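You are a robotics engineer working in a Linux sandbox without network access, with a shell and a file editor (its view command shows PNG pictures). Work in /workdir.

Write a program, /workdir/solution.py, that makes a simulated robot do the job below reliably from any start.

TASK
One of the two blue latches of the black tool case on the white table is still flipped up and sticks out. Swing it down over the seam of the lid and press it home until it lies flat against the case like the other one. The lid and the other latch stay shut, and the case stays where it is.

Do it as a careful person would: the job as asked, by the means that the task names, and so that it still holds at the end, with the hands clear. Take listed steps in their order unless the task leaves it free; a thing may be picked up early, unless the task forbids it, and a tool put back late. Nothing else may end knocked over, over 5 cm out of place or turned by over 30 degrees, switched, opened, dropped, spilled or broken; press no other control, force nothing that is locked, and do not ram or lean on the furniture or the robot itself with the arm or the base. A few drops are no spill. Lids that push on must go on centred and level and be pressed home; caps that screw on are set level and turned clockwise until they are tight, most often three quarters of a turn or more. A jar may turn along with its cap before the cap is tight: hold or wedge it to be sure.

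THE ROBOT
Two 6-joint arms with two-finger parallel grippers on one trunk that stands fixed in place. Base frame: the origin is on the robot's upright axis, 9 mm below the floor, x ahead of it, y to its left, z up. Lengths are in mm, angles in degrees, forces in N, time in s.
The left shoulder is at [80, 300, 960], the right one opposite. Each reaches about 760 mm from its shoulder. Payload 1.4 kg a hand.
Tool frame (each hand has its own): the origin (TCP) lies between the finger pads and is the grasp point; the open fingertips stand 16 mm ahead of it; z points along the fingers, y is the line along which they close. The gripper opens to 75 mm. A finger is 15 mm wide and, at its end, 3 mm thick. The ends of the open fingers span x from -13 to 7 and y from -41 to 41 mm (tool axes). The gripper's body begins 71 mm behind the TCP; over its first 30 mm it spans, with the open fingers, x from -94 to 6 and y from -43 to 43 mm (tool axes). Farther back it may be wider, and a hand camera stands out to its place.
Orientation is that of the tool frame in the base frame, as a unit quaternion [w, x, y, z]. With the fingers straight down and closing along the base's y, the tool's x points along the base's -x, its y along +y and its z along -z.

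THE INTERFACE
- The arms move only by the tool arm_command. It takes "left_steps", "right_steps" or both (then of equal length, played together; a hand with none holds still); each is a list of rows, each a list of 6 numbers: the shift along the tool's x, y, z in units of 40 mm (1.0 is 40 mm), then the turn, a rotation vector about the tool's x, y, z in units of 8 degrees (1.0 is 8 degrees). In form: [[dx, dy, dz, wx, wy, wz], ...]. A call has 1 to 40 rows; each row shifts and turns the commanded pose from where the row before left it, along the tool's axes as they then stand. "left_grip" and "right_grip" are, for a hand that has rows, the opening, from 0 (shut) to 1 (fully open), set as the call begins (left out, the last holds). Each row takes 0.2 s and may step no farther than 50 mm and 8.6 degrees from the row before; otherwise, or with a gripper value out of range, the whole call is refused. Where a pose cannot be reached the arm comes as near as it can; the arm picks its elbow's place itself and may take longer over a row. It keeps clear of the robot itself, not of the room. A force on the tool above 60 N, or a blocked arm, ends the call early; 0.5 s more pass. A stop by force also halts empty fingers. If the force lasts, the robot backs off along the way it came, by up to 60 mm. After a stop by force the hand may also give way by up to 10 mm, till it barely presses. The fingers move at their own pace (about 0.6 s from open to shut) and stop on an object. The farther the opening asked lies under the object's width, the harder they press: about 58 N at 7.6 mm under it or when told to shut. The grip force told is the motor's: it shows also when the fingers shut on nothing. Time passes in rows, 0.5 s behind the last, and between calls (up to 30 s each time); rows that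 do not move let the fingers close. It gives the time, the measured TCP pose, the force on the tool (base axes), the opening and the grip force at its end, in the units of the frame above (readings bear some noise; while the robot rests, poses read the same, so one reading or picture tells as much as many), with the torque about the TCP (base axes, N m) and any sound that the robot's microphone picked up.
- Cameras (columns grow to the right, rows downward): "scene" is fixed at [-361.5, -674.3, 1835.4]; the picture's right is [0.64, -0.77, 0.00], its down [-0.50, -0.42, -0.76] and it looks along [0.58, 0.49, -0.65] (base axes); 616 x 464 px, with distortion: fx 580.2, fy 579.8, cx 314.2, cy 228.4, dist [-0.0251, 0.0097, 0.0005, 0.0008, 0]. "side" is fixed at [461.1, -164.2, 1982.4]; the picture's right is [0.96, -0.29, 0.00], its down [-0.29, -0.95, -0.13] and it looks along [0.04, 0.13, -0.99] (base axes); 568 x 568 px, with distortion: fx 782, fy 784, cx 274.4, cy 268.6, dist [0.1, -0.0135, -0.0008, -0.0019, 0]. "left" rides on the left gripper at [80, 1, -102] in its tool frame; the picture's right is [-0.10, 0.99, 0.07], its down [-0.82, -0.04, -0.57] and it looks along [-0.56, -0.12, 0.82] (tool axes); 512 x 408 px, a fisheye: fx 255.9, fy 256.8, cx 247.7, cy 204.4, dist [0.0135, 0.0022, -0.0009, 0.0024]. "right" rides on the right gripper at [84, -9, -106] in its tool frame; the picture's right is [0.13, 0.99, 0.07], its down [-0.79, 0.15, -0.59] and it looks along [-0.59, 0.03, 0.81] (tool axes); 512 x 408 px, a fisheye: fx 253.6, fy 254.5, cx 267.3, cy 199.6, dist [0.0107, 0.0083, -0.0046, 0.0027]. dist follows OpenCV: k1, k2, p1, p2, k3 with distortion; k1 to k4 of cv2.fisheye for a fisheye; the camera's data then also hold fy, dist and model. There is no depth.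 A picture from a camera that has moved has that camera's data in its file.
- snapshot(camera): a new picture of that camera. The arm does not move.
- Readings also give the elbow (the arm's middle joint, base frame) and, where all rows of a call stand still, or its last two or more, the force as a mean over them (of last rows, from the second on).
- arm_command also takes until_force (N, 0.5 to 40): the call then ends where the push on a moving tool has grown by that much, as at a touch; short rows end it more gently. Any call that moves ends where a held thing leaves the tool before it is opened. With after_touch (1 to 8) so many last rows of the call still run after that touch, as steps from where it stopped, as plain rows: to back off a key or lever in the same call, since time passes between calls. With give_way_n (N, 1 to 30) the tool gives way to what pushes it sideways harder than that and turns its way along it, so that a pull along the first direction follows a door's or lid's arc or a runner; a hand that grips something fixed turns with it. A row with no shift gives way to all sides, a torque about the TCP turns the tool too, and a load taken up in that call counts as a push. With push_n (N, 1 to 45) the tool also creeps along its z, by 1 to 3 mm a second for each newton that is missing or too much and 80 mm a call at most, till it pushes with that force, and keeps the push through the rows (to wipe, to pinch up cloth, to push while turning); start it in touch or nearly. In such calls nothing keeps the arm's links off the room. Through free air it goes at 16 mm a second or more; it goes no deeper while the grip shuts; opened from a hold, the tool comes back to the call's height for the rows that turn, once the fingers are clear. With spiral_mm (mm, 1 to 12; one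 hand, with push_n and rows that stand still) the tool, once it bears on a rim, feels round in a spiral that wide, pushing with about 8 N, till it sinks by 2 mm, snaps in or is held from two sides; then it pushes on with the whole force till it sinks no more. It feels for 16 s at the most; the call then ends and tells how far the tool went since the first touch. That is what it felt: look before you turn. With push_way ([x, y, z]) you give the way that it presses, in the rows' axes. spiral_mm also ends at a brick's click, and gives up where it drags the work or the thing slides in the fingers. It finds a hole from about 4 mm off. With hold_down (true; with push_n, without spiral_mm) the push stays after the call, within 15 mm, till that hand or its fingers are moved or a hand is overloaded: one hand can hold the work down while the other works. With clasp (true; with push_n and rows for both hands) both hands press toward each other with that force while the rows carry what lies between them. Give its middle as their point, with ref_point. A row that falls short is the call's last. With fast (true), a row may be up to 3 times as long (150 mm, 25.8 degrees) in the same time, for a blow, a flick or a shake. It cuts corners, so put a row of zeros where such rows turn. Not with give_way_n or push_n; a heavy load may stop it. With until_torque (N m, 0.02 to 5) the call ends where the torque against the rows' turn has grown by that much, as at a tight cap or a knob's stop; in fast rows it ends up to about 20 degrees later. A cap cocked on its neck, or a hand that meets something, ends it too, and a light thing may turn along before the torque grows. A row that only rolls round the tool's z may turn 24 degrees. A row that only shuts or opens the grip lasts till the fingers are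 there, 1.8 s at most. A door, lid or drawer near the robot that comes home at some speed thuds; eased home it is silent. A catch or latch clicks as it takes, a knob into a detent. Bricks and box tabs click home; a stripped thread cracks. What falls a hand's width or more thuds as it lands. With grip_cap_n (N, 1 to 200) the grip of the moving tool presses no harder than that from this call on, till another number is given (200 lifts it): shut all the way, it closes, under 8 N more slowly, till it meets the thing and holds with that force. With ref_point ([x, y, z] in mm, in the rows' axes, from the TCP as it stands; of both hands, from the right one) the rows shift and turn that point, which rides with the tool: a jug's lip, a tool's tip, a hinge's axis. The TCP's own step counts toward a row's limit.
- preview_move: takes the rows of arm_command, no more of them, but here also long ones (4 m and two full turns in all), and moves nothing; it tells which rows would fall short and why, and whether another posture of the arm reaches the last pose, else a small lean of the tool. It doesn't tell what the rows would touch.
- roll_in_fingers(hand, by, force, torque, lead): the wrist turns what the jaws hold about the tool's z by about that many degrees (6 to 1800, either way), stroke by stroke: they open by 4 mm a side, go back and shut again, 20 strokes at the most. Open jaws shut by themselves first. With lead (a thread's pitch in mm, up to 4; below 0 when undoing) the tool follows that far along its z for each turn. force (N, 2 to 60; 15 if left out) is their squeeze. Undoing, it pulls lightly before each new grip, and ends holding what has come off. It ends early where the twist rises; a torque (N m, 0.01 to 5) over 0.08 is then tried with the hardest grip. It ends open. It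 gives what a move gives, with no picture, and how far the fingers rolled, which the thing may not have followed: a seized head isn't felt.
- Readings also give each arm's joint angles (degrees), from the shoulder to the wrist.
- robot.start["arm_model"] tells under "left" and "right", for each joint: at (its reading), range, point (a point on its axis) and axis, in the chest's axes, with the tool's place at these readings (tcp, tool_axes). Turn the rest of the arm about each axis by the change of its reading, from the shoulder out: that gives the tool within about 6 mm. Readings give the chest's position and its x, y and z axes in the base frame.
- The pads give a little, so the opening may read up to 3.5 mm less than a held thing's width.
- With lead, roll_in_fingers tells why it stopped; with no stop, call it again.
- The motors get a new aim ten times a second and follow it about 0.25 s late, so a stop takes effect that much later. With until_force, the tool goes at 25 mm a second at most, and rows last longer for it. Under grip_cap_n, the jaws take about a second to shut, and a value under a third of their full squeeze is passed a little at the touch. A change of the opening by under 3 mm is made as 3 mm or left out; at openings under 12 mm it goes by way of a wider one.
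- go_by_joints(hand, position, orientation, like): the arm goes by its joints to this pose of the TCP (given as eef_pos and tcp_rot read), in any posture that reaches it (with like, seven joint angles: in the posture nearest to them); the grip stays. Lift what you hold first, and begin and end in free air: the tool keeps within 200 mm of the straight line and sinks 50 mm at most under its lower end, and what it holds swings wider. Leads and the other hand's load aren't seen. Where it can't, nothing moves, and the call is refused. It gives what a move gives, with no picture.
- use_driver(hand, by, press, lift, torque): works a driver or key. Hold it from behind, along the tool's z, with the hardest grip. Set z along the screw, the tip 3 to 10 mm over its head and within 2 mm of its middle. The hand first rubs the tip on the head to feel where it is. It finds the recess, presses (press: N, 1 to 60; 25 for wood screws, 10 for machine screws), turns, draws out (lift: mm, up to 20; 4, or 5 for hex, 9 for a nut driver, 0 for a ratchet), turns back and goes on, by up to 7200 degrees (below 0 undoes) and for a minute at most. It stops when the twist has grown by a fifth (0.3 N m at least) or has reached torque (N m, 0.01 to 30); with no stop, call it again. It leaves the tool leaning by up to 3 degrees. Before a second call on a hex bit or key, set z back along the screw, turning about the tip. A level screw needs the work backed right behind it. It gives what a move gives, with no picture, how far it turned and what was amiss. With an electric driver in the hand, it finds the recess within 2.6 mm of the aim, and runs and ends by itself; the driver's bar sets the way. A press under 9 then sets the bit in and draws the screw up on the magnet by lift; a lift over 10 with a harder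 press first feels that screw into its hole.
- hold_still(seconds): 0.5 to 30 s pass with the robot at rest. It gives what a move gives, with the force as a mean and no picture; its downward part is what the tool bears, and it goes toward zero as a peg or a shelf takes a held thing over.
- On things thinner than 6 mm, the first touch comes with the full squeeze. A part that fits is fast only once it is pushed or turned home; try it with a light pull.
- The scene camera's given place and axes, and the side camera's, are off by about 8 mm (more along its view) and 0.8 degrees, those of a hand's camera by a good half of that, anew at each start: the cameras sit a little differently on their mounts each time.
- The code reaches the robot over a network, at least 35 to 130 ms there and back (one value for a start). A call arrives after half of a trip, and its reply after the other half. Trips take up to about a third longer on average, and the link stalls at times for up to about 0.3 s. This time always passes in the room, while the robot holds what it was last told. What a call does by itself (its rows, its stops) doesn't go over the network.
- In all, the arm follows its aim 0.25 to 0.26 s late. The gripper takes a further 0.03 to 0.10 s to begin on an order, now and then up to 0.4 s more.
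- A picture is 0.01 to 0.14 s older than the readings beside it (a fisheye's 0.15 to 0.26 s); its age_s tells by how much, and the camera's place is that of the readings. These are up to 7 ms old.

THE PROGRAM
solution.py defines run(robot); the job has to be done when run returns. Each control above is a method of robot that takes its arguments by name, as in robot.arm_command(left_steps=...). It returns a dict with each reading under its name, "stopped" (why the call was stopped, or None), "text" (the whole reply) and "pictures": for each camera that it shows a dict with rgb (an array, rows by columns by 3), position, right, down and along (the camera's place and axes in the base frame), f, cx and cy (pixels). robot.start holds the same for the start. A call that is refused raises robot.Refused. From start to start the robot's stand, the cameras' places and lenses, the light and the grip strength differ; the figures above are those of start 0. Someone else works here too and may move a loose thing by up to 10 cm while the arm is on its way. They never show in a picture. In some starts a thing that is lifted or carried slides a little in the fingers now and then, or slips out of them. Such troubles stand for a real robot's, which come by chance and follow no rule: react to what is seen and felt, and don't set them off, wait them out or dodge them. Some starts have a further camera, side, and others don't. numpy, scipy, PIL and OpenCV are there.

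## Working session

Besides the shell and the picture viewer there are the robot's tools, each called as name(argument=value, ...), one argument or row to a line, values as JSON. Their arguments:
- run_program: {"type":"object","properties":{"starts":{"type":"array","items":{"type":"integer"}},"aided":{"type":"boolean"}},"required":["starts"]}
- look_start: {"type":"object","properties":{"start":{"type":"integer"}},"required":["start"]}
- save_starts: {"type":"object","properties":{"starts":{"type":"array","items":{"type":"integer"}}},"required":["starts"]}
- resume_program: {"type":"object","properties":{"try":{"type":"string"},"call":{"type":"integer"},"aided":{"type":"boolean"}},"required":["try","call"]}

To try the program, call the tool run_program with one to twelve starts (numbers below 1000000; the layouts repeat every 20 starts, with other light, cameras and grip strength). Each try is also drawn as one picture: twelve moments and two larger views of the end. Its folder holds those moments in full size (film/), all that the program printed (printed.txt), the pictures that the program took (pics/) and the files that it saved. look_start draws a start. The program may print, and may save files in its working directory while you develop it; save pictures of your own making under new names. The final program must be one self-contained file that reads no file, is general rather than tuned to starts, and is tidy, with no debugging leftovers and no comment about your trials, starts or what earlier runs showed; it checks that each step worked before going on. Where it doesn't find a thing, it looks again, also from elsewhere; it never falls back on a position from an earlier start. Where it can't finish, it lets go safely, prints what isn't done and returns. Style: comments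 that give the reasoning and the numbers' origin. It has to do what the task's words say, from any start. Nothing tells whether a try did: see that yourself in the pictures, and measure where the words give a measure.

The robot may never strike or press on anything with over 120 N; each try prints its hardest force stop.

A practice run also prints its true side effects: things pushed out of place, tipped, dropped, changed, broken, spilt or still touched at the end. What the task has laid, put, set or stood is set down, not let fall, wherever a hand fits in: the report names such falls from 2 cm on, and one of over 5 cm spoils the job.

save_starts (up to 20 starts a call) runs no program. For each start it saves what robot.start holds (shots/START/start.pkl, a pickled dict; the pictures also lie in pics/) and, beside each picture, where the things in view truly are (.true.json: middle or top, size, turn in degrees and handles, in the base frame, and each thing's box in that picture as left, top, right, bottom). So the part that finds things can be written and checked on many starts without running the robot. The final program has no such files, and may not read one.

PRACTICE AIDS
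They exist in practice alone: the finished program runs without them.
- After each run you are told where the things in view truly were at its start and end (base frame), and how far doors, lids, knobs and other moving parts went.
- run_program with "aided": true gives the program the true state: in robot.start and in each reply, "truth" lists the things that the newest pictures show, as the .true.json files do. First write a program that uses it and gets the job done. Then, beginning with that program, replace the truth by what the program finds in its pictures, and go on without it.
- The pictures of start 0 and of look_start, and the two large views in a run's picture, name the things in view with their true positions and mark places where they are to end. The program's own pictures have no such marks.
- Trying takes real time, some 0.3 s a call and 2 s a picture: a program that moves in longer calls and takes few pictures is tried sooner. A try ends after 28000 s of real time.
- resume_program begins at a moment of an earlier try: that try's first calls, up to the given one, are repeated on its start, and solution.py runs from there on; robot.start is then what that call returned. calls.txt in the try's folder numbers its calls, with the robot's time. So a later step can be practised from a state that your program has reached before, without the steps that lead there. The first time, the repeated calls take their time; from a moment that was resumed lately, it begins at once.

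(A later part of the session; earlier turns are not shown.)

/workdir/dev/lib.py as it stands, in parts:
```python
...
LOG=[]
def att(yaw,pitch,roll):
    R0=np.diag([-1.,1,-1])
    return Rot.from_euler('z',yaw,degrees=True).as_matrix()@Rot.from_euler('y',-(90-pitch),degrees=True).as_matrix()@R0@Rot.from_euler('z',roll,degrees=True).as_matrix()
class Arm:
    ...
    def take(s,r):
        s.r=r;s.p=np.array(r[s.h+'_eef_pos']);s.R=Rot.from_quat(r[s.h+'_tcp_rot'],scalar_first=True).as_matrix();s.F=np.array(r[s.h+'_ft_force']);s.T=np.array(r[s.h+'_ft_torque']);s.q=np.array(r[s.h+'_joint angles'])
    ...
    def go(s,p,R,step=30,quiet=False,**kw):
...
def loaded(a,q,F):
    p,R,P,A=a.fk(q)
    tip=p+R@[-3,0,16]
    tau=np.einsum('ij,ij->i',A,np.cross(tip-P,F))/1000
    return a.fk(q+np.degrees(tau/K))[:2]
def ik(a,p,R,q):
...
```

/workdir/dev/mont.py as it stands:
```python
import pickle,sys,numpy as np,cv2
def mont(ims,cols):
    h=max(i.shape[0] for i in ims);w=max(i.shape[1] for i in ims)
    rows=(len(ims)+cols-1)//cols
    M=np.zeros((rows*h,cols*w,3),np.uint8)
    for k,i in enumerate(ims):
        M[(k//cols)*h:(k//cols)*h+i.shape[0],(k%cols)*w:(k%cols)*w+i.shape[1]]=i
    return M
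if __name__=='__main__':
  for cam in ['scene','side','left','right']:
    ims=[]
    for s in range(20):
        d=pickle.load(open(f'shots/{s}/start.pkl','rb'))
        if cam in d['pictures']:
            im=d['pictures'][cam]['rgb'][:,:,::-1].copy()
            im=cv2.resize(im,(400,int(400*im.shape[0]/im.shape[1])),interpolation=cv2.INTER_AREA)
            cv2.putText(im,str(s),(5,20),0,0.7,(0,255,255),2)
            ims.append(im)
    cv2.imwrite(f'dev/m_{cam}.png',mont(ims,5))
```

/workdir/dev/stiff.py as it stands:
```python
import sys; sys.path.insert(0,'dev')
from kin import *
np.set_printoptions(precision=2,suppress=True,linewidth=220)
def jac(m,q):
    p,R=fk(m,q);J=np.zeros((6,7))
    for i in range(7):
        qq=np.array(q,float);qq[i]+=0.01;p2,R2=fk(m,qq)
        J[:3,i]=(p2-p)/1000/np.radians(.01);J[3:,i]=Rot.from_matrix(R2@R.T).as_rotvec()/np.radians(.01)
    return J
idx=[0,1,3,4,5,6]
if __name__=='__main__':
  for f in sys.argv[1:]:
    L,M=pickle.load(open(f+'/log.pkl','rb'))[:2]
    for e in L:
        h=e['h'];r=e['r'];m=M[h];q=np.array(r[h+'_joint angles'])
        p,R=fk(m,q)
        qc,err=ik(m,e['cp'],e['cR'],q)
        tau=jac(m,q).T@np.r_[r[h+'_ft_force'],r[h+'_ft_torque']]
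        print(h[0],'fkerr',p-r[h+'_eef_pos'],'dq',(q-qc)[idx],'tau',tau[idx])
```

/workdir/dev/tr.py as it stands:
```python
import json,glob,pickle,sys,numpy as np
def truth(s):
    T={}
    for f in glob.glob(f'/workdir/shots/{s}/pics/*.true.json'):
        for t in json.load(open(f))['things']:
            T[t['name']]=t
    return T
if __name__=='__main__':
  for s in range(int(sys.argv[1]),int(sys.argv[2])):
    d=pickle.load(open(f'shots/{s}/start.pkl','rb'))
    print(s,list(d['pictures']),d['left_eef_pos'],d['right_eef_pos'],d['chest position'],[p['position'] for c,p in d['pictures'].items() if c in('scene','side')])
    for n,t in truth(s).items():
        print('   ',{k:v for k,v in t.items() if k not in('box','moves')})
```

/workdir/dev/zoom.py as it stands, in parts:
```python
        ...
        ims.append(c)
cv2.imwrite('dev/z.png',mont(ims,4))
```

```bash
cd /workdir; python3 dev/stiff.py runs/006_start3 | tail -4;  cat dev/lib.py > solution.py; cat >> solution.py <<'E'
def run(robot):
    T=[t for t in robot.start['truth'] if 'left' in t['name']][0]
    P=np.array(T['pivot']);ax=np.array(T['axis']);ax/=np.linalg.norm(ax)
    n=np.cross([0,0,1],ax);up=np.array([0,0,1.])
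    yaw=np.degrees(np.arctan2(-n[1],-n[0]))
    a=Arm(robot,'left');b=Arm(robot,'right')
    S=[]
    def snap(c,tag):
        r=robot.snapshot(camera=c);S.append((tag,r,a.r))
    def tr(r):
        t=[t for t in r['truth'] if 'left' in t['name']]
        return (t[0]['now'],float(round(-(t[0]['pivot']-P)@n,1))) if t else (99,0)
    p=a.p.copy();p[2]=1020;p[0]-=10
    a.go(p,a.R,quiet=True,left_grip=0)
    R=att(yaw-2,41,-90)
    tip=lambda o,z,u=0:P+o*n+z*up+u*ax-R@[-3,0,16]
    a.go(tip(120,90,30),R,quiet=True)
    a.go(tip(36,40),R,quiet=True)
    for th in [80,50,20]:
        t=np.radians(th)
        a.go(tip(32*np.sin(t)+8*np.cos(t),-32*np.cos(t)+8*np.sin(t)-4),R,step=6,quiet=True)
    a.go(tip(11,-32),R,step=3,quiet=True)
    def rel(): 
        d=a.p+a.R@[-3,0,16]-P
        return np.array([d@n,d@ax,d[2],np.degrees(np.arcsin(-a.R[2,2]))])
    print('down',rel(),tr(a.r))
    a.go(tip(25,20),R,quiet=True)
    a.go(tip(10,25),R,step=5,quiet=True,left_grip=1);snap('left','open')
    a.go(tip(-10,0),R,step=5,quiet=True);snap('left','open2')
    a.go(tip(-18,-16),R,step=5,quiet=True)
    print('set',rel(),tr(a.r))
    for f,d in [(2,4),(3,8),(5,14)]:
        o,u,z,_=rel()
        qa=ik(a,tip(o,z),R,a.q)
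        r=a.go(*loaded(a,qa,-f*n-d*up),step=5,quiet=True)
        print(f,d,rel(),a.F,tr(r),r.get('heard',''),r['stopped'] or '')
    snap('left','seat')
    for g in [10,20,30,40,200]:
        r=robot.arm_command(left_steps=[[0]*6]*3,left_grip=0.6,grip_cap_n=g);a.take(r)
        print('g',g,r['left_width'],r['left_grip_force'],rel(),a.F,tr(r),r.get('heard',''),r['stopped'] or '')
        snap('left','g%d'%g)
        if r.get('heard') or r['left_width']<50: break
    snap('scene','press')
    if not r['stopped']:
        a.go(*loaded(a,qa,0*up),step=15,quiet=True)
        a.go(tip(40,40,20),R,quiet=True,left_grip=1)
    pickle.dump((LOG,robot.start['arm_model'],S),open('log.pkl','wb'))
E
```

```text
l fkerr [-0.01  0.42 -0.04] dq [  2.58  -9.22  -5.77 -15.62  -4.19   2.38] tau [  3.68 -12.2   -7.04  -2.68  -0.73   0.44]
l fkerr [-0.22 -0.48 -0.48] dq [  3.05  -9.88  -5.31 -17.64  -4.88   2.35] tau [  5.13 -13.45  -8.51  -3.47  -1.1    0.52]
l fkerr [-0.21  0.   -0.46] dq [  3.34 -10.5   -6.08 -18.79  -5.26   2.56] tau [  4.28 -13.78  -8.25  -3.3   -0.82   0.45]
l fkerr [0.21 0.02 0.29] dq [  2.98 -11.43  -5.66 -25.19  -5.32   3.15] tau [-0.22 -1.66  1.17  0.97  0.23 -0.19]
```

run_program(
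  starts=[2,3,13,9],
  aided=true,
)

```text
start 2: the program ran to its end; ended at 30 s after 24 calls; force stops 0; side effects: the hand isn't clear of case latch left; picture: runs/007_start2/film.png
truly, at the start (base frame, mm): tool case left latch middle [598.0, 78.0, 981.0], turned to 80.0 degrees (shut 0.0, open 80.0); tool case right latch middle [635.0, -160.0, 956.0], turned to -0.0 degrees (shut 0.0, open 80.0)
truly, at the end (base frame, mm): tool case left latch middle [644.0, 85.0, 956.0], turned to 5.0 degrees (shut 0.0, open 80.0); tool case lid middle [805.0, -35.0, 990.0], turned to -0.0 degrees (shut 0.0, open 60.0); tool case middle [784.0, -35.0, 933.0], turned -90.0 degrees; tool case right latch middle [646.0, -155.0, 956.0], turned to -0.0 degrees (shut 0.0, open 80.0)
truly, parts that move: tool case left latch turns from 0 (shut) to 80 (open) degrees: 80 at the start, 4.6 to 80 on the way, 5 at the end; tool case right latch turns from 0 (shut) to 80 (open) degrees: -0 at the start, -0 to -0 on the way, -0 at the end; tool case lid turns from 0 (shut) to 60 (open) degrees: -0 at the start, -0 to -0 on the way, -0 at the end
down [ 13.5  -0.8 -28.   40.4] (5.0, 0.0)
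set [-16.2  -2.8   2.6  39.2] (4.9, 2.0)
2 4 [-16.   -1.3   1.8  40.4] [-3.1  0.6  1.6] (5.0, 2.0)  
3 8 [-16.1  -1.1  -0.2  40.9] [-0.3 -0.1  5.6] (5.0, 2.0)  
5 14 [-15.8  -0.7  -5.3  41.1] [-6.7  0.9 11.9] (4.6, 3.0)  
g 10 73.1 6.6 [-16.   -0.8  -4.8  41. ] [-4.7  0.1 12.5] (4.6, 4.0)  
g 20 63.1 5.1 [-17.7  -0.6  -1.4  40.4] [-4.4 -0.1 11.8] (4.8, 9.1)  
g 30 44.0 0.1 [-25.4  -2.5  17.1  37.3] [-1.   0.3  1.4] (5.0, 24.3)  stopped in row 3 (left hand): the held thing left the tool; the commanded pose is now the measured one

start 3: the program ran to its end; ended at 35 s after 28 calls; force stops 0; side effects: none; picture: runs/007_start3/film.png
truly, at the start (base frame, mm): tool case left latch middle [567.0, -86.0, 965.0], turned to 80.0 degrees (shut 0.0, open 80.0); tool case right latch middle [563.0, -327.0, 940.0], turned to -0.0 degrees (shut 0.0, open 80.0)
truly, at the end (base frame, mm): tool case left latch middle [590.0, -88.0, 940.0], turned to 5.0 degrees (shut 0.0, open 80.0); tool case lid middle [736.0, -226.0, 974.0], turned to -0.0 degrees (shut 0.0, open 60.0); tool case middle [715.0, -224.0, 916.0], turned -97.0 degrees; tool case right latch middle [564.0, -327.0, 940.0], turned to -0.0 degrees (shut 0.0, open 80.0)
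truly, parts that move: tool case left latch turns from 0 (shut) to 80 (open) degrees: 80 at the start, 3.7 to 80 on the way, 5 at the end; tool case right latch turns from 0 (shut) to 80 (open) degrees: -0 at the start, -0 to -0 on the way, -0 at the end; tool case lid turns from 0 (shut) to 60 (open) degrees: -0 at the start, -0 to -0 on the way, -0 at the end
down [ 13.4  -2.7 -24.1  40.4] (5.0, 0.0)
set [-15.7  -4.6   6.4  39.6] (4.8, 1.0)
2 4 [-15.1  -3.7   5.8  40.8] [ 3.3 -5.7  4.7] (5.0, 1.0)  
3 8 [-14.4  -3.6   2.9  41.2] [-1.6 -1.9  7.1] (5.0, 1.0)  
5 14 [-12.7  -3.6  -2.2  41.4] [-8.8  3.2 10.9] (4.9, 1.0)  
g 10 73.3 7.2 [-12.7  -3.9  -1.   41.3] [-1.1 -2.  13.8] (4.6, 1.0)  
g 20 65.2 9.2 [-10.6  -3.3   1.1  41.5] [-6.5  2.2 12.1] (4.5, 1.0)  
g 30 58.1 24.5 [-9.6 -3.   3.9 41.7] [-6.4  2.2 13.1] (3.7, 2.0)  
g 40 47.3 24.6 [-7.1 -3.3  7.1 42.1] [-7.7  4.2 13. ] (4.0, 2.0)

start 13: the program ran to its end; ended at 37 s after 26 calls; force stops 0; side effects: none; picture: runs/007_start13/film.png
truly, at the start (base frame, mm): tool case left latch middle [566.0, 51.0, 976.0], turned to 80.0 degrees (shut 0.0, open 80.0)
truly, at the end (base frame, mm): tool case left latch middle [600.0, 52.0, 952.0], turned to 4.9 degrees (shut 0.0, open 80.0); tool case lid middle [755.0, -75.0, 986.0], turned to -0.0 degrees (shut 0.0, open 60.0); tool case right latch middle [591.0, -188.0, 952.0], turned to -0.0 degrees (shut 0.0, open 80.0); tool case middle [734.0, -74.0, 928.0], turned -93.0 degrees
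truly, parts that move: tool case left latch turns from 0 (shut) to 80 (open) degrees: 80 at the start, 4.1 to 80 on the way, 4.9 at the end; tool case right latch turns from 0 (shut) to 80 (open) degrees: -0 at the start, -0 to -0 on the way, -0 at the end; tool case lid turns from 0 (shut) to 60 (open) degrees: -0 at the start, -0 to -0 on the way, -0 at the end
down [ 14.6  -2.1 -28.1  40.6] (20.4, 0.0)
set [-14.6  -0.7 -11.3  40.8] (5.0, 0.0)
2 4 [-15.3  -0.4 -12.7  40.9] [-1.7  0.5  3. ] (4.8, 0.0)  
3 8 [-14.9  -0.  -14.7  41.2] [-7.2  2.1  5.1] (4.8, 0.0)  
5 14 [-13.8   1.3 -18.1  41.4] [-4.8  0.9 12.7] (4.1, 0.0)  
g 10 70.9 7.0 [-15.4   1.1 -17.   41. ] [-2.8 -1.3 12.7] (4.3, 0.0)  
g 20 58.2 6.7 [-17.2   0.7 -12.3  40.5] [-4.8  0.  13.2] (4.4, 6.0)  
g 30 46.1 5.9 [-19.2   0.7  -8.4  39.7] [-3.9  0.3 12.8] (4.7, 11.0)

start 9: the program ran to its end; ended at 32 s after 24 calls; force stops 0; side effects: none; picture: runs/007_start9/film.png
truly, at the start (base frame, mm): tool case left latch middle [619.0, 5.0, 964.0], turned to 80.0 degrees (shut 0.0, open 80.0); tool case right latch middle [618.0, -236.0, 939.0], turned to -0.0 degrees (shut 0.0, open 80.0)
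truly, at the end (base frame, mm): tool case left latch middle [665.0, 4.0, 939.0], turned to -0.0 degrees (shut 0.0, open 80.0); tool case lid middle [805.0, -137.0, 974.0], turned to -0.0 degrees (shut 0.0, open 60.0); tool case right latch middle [631.0, -234.0, 939.0], turned to -0.0 degrees (shut 0.0, open 80.0); tool case middle [785.0, -134.0, 916.0], turned -98.0 degrees
truly, parts that move: tool case left latch turns from 0 (shut) to 80 (open) degrees: 80 at the start, -0 to 80 on the way, -0 at the end; tool case right latch turns from 0 (shut) to 80 (open) degrees: -0 at the start, -0 to -0 on the way, -0 at the end; tool case lid turns from 0 (shut) to 60 (open) degrees: -0 at the start, -0 to -0 on the way, -0 at the end
down [ 13.4  -1.5 -27.4  40.6] (14.4, 0.0)
set [-15.3   0.1 -12.   41.4] (4.8, 0.0)
2 4 [-16.6   0.3 -13.3  40.8] [ 4.9 -3.8  5.9] (4.3, 1.0)  
3 8 [-16.9   0.4 -15.9  40.9] [-1.3 -1.2  6.5] (4.4, 2.0)  
5 14 [-18.1   1.4 -20.1  40.9] [-1.8 -1.3 13.1] (3.7, 4.9)  
g 10 72.0 5.7 [-18.9   1.6 -19.4  40.7] [-3.4 -0.4 11.2] (2.6, 5.9)  
g 20 53.6 7.7 [-24.2   2.7 -12.8  39.1] [-2.9 -0.1 12.1] (-0.0, 16.8) click
```

```bash
cd /workdir; cat > dev/rect.py <<'E'
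import sys; sys.path.insert(0,'dev')
import pickle,json,numpy as np,cv2
from mont import mont
from tr import truth
def project(c,X):
    Y=(X-c['position'])@np.array([c['right'],c['down'],c['along']]).T
    Km=np.array([[c['f'],0,c['cx']],[0,c['fy'],c['cy']],[0,0,1]])
    if c['model']=='fisheye':
        return cv2.fisheye.projectPoints(Y[None],np.zeros(3),np.zeros(3),Km,np.array(c['dist']))[0][0]
    return cv2.projectPoints(Y,np.zeros(3),np.zeros(3),Km,np.array(c['dist']))[0][:,0]
ims=[]
for s in [2,9,15,1]:
    d=pickle.load(open(f'shots/{s}/start.pkl','rb'));c=d['pictures']['side'];T=truth(s)
    P=np.array(T['tool case left latch']['pivot']);Q=np.array(T['tool case right latch']['pivot'])
    u=(P-Q)/np.linalg.norm(P-Q);n=np.cross([0,0,1],u)
    im=c['rgb'].astype(float);bl=im[...,2]-im[...,0]
    pc=project(c,(P+n*27.5+[0,0,-1])[None])[0]
    yy,xx=np.nonzero(bl>60);k=np.hypot(xx-pc[0],yy-pc[1])<55
    sh=np.array([xx[k].mean(),yy[k].mean()])-pc
    U,N=np.meshgrid(np.arange(80,-320,-.25),np.arange(-30,70,.25))
    X=P+U.ravel()[:,None]*u+N.ravel()[:,None]*n+[0,0,-45]
    px=(project(c,X)+sh).reshape(*U.shape,2).astype(np.float32)
    o=cv2.remap(c['rgb'][:,:,::-1],px[...,0],px[...,1],cv2.INTER_CUBIC)
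    o=(255*(o/255.)**0.6).astype(np.uint8)
    for uu in range(80,-320,-20):
        cv2.line(o,((80-uu)*4,0),((80-uu)*4,400),(0,200,0),1);cv2.putText(o,str(uu),((80-uu)*4,390),0,.5,(0,0,255),1)
    for nn in range(-20,70,10):
        cv2.line(o,(0,(nn+30)*4),(1600,(nn+30)*4),(0,200,0),1);cv2.putText(o,str(nn),(0,(nn+30)*4),0,.5,(0,0,255),1)
    ims.append(o);print(s,(c['position']-P)@n,(c['position']-P)@u)
cv2.imwrite('dev/z.png',mont(ims,1))
E
python3 dev/rect.py
```

```text
2 -45.397327760320536 99.98191152514553
9 53.03092470777679 10.919753872597646
15 154.58019868535555 146.4963213681354
1 84.81461042181608 -88.88133583039559
```

View /workdir/dev/z.png

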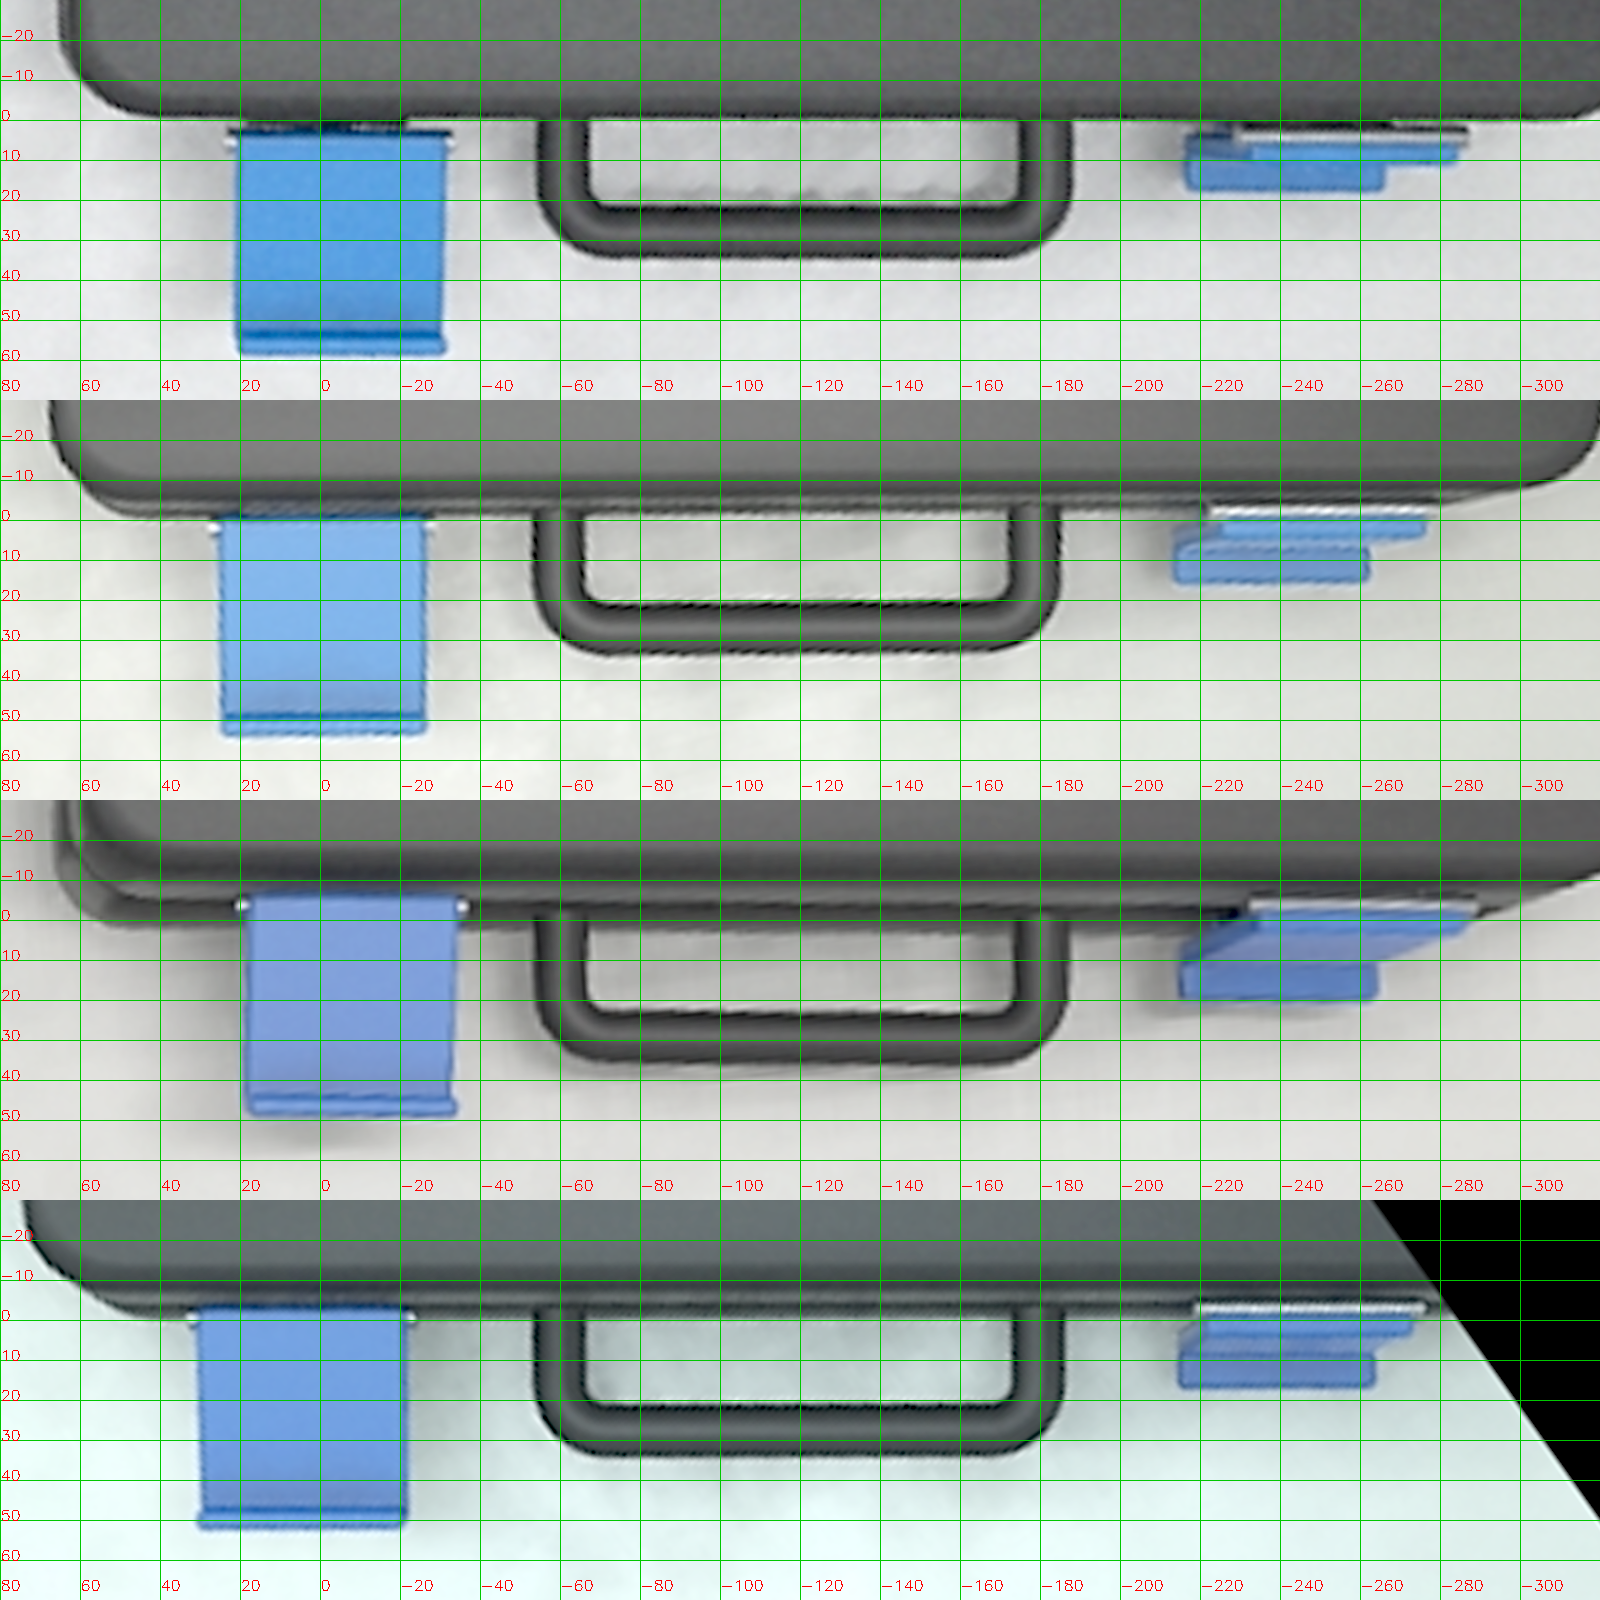

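```bash
cd /workdir; python3 - <<'E'
import pickle,sys,cv2,glob
sys.path.insert(0,'dev')
from mont import mont
ims=[]
for s in [1,2,9]:
    S=pickle.load(open(f'runs/006_start{s}/log.pkl','rb'))[2]
    for tag,r,_ in S:
        c,p=list(r['pictures'].items())[0]
        if tag in('far','near','after2') or (tag=='press' and c=='left'):
            im=p['rgb'][:,:,::-1].copy();cv2.putText(im,f'{s} {tag}',(5,20),0,.7,(0,255,255),2);ims.append(im)
cv2.imwrite('dev/z.png',mont(ims,4))
ims=[]
for s in [1,2,9]:
    S=pickle.load(open(f'runs/006_start{s}/log.pkl','rb'))[2]
    for tag,r,_ in S:
        c,p=list(r['pictures'].items())[0]
        if c=='side':
            b=[t for t in r['truth'] if 'left' in t['name']][0]
            from rect import project
            import numpy as np
            x,y=project(p,np.array([b['pivot']])-[70,0,0])[0].astype(int)
            ims.append(cv2.resize((255*(p['rgb'][y-100:y+100,x-100:x+100,::-1]/255)**.6).astype('uint8'),None,fx=3,fy=3,interpolation=cv2.INTER_CUBIC))
cv2.imwrite('dev/z2.png',mont(ims,3))
ims=[]
for s in [1,2,9]:
    S=pickle.load(open(f'runs/006_start{s}/log.pkl','rb'))[2]
    for tag,r,_ in S:
        c,p=list(r['pictures'].items())[0]
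        if tag in('far','near','after2') or (tag=='press' and c=='left'):
            im=p['rgb'][:,:,::-1].copy();cv2.putText(im,f'{s} {tag}',(5,20),0,.7,(0,255,255),2);ims.append(im)
cv2.imwrite('dev/z.png',mont(ims,4))
E
```

```text
2 -45.397327760320536 99.98191152514553
9 53.03092470777679 10.919753872597646
15 154.58019868535555 146.4963213681354
1 84.81461042181608 -88.88133583039559
```

View /workdir/dev/z.png

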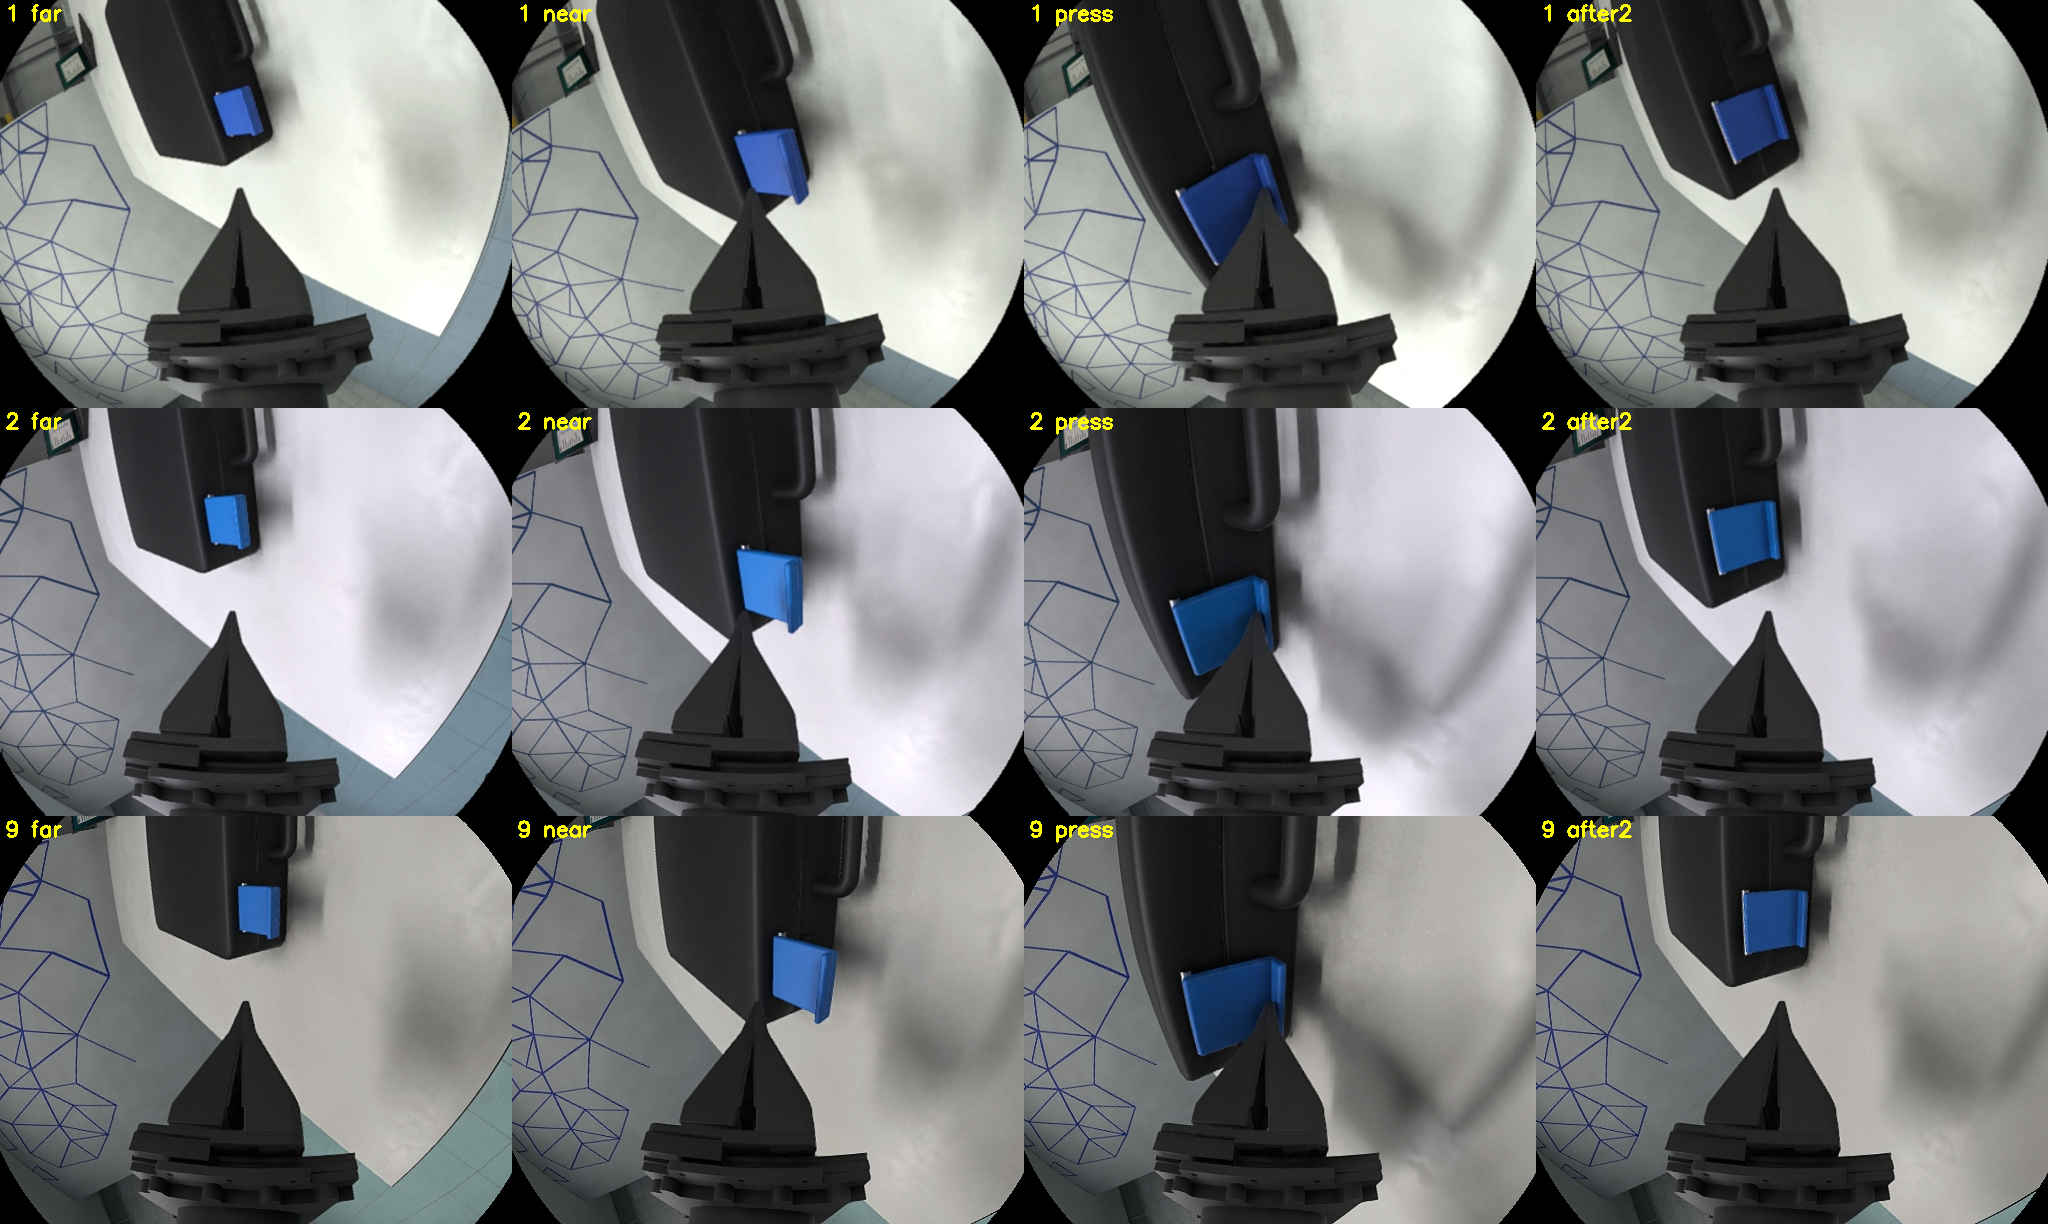

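View /workdir/dev/z2.png

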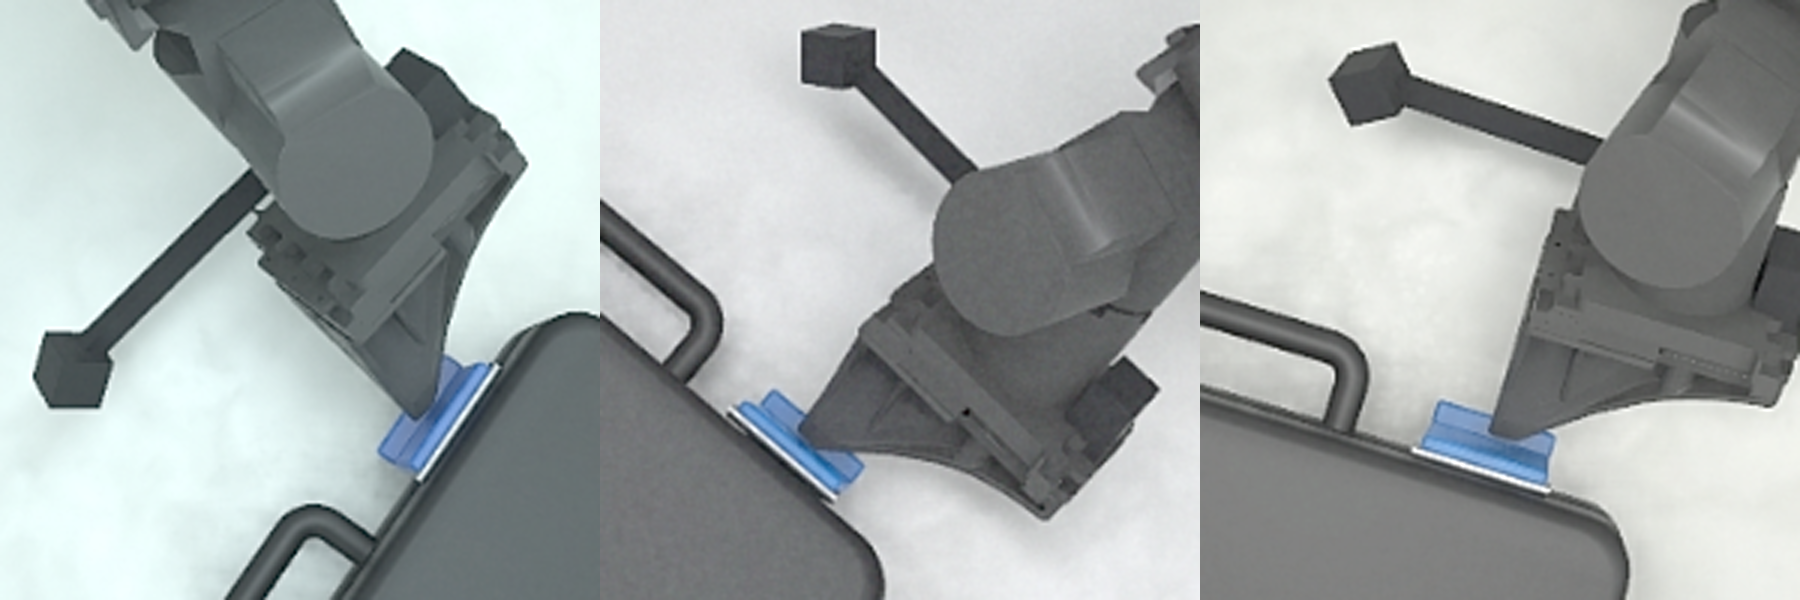

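```bash
cd /workdir; cat > dev/clear.py <<'E'
import sys; sys.path.insert(0,'dev')
from kin import *
from scipy.spatial import cKDTree
np.set_printoptions(precision=0,suppress=True,linewidth=220)
def box(x,y,z,s=7):
    g=[np.linspace(a,b,max(2,int(abs(b-a)/s)+1)) for a,b in(x,y,z)]
    return np.array(np.meshgrid(*g)).reshape(3,-1).T
H=[box((-94,6),(-60,60),(-101,-71)),box((-80,-8),(-36,36),(-260,-101)),box((68,105),(-22,22),(-125,-92)),box((-10,80),(-12,12),(-125,-102))]
for z in range(-71,17,6):
    t=(16-z)/87;H.append(box((-5-40*t-49*t**3,6),(-3-40*t,3+40*t),(z,z+1)))
H=np.vstack(H)
d=pickle.load(open('shots/0/start.pkl','rb'))
cases=[((650,6,971),-4),((635,-85,984),-6.3),((593,-89,966),-6.3),((614,126,970),6),((634,107,980),4),((680,-60,984),-5)]
def worst(h,yaw,pitch,roll,off):
    Q=[]
    for P,cy in cases:
        R=att(yaw+cy,pitch,roll);Rc=Rot.from_euler('z',cy,degrees=True).as_matrix()
        q,e=ik(d['arm_model'][h],P+Rc@off-(16*R[:,2] if h=='left' else 0),R)
        Q.append(np.r_[q,e])
    Q=np.array(Q);return 'elbow',Q[:,3],'j6',Q[:,6].min().round(),Q[:,6].max().round(),'err',Q[:,7].max().round()
for ry,rp,rr in [(10,20,87),(18,20,84),(10,20,-93)]:
    Rr=att(ry,rp,rr);B=H@Rr.T+[-27,-80,-45]
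    print('RIGHT',ry,rp,rr,'y.u',Rr[1,1].round(2),'low',B[:,2].min().round()+75,*worst('right',ry,rp,rr,[-27,-80,-45]))
    t=cKDTree(B)
    for ly,lp,lr in [(-20,32,-90),(-20,32,-45),(-20,32,0),(-20,32,40),(-27,32,40),(-20,32,60),(-20,32,90),(-27,32,90),(-20,26,60)]:
        R=att(ly,lp,lr);A=(H-[0,0,16])@R.T+[-7,-8,-45]
        print('   ',ly,lp,lr,'gap',t.query(A)[0].min().round(),'low',(A[A[:,0]<-60,2].min()+75).round(),*(worst('left',ly,lp,lr,[-7,-8,-45]) if ry==10 and rr>0 else ''))
E
python3 dev/clear.py
```

```text
RIGHT 10 20 87 y.u 0.11 low -2.0 elbow [107. 119. 131.  96.  94. 104.] j6 90.0 93.0 err 0.0
    -20 32 -90 gap 2.0 low 25.0 elbow [ 81.  67.  82. 107.  99.  52.] j6 90.0 95.0 err 0.0
    -20 32 -45 gap 1.0 low 11.0 elbow [ 71.  53.  72. 100.  91.  30.] j6 45.0 50.0 err 0.0
    -20 32 0 gap 5.0 low -2.0 elbow [66. 41. 64. 96. 86. 14.] j6 2.0 7.0 err 5.0
    -20 32 40 gap 1.0 low 7.0 elbow [68. 43. 64. 97. 88. 14.] j6 -36.0 -31.0 err 3.0
    -27 32 40 gap 1.0 low 7.0 elbow [70. 48. 68. 99. 90. 22.] j6 -41.0 -36.0 err 0.0
    -20 32 60 gap 1.0 low 27.0 elbow [ 72.  48.  67. 100.  91.  25.] j6 -55.0 -50.0 err 0.0
    -20 32 90 gap 1.0 low 25.0 elbow [ 78.  58.  73. 105.  96.  43.] j6 -85.0 -80.0 err 0.0
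    -27 32 90 gap 1.0 low 25.0 elbow [ 81.  63.  78. 107.  99.  50.] j6 -90.0 -85.0 err 0.0
    -20 26 60 gap 0.0 low 13.0 elbow [ 80.  61.  76. 106.  98.  48.] j6 -56.0 -52.0 err 0.0
RIGHT 18 20 84 y.u 0.2 low -2.0 elbow [106. 117. 130.  95.  93. 102.] j6 83.0 86.0 err 0.0
    -20 32 -90 gap 1.0 low 25.0
    -20 32 -45 gap 0.0 low 11.0
    -20 32 0 gap 13.0 low -2.0
    -20 32 40 gap 2.0 low 7.0
    -27 32 40 gap 4.0 low 7.0
    -20 32 60 gap 1.0 low 27.0
    -20 32 90 gap 0.0 low 25.0
    -27 32 90 gap 1.0 low 25.0
    -20 26 60 gap 1.0 low 13.0
RIGHT 10 20 -93 y.u -0.11 low -7.0 elbow [ 97. 113. 125.  85.  83.  98.] j6 -86.0 -83.0 err 0.0
    -20 32 -90 gap 1.0 low 25.0
    -20 32 -45 gap 1.0 low 11.0
    -20 32 0 gap 1.0 low -2.0
    -20 32 40 gap 0.0 low 7.0
    -27 32 40 gap 0.0 low 7.0
    -20 32 60 gap 0.0 low 27.0
    -20 32 90 gap 0.0 low 25.0
    -27 32 90 gap 0.0 low 25.0
    -20 26 60 gap 0.0 low 13.0
```

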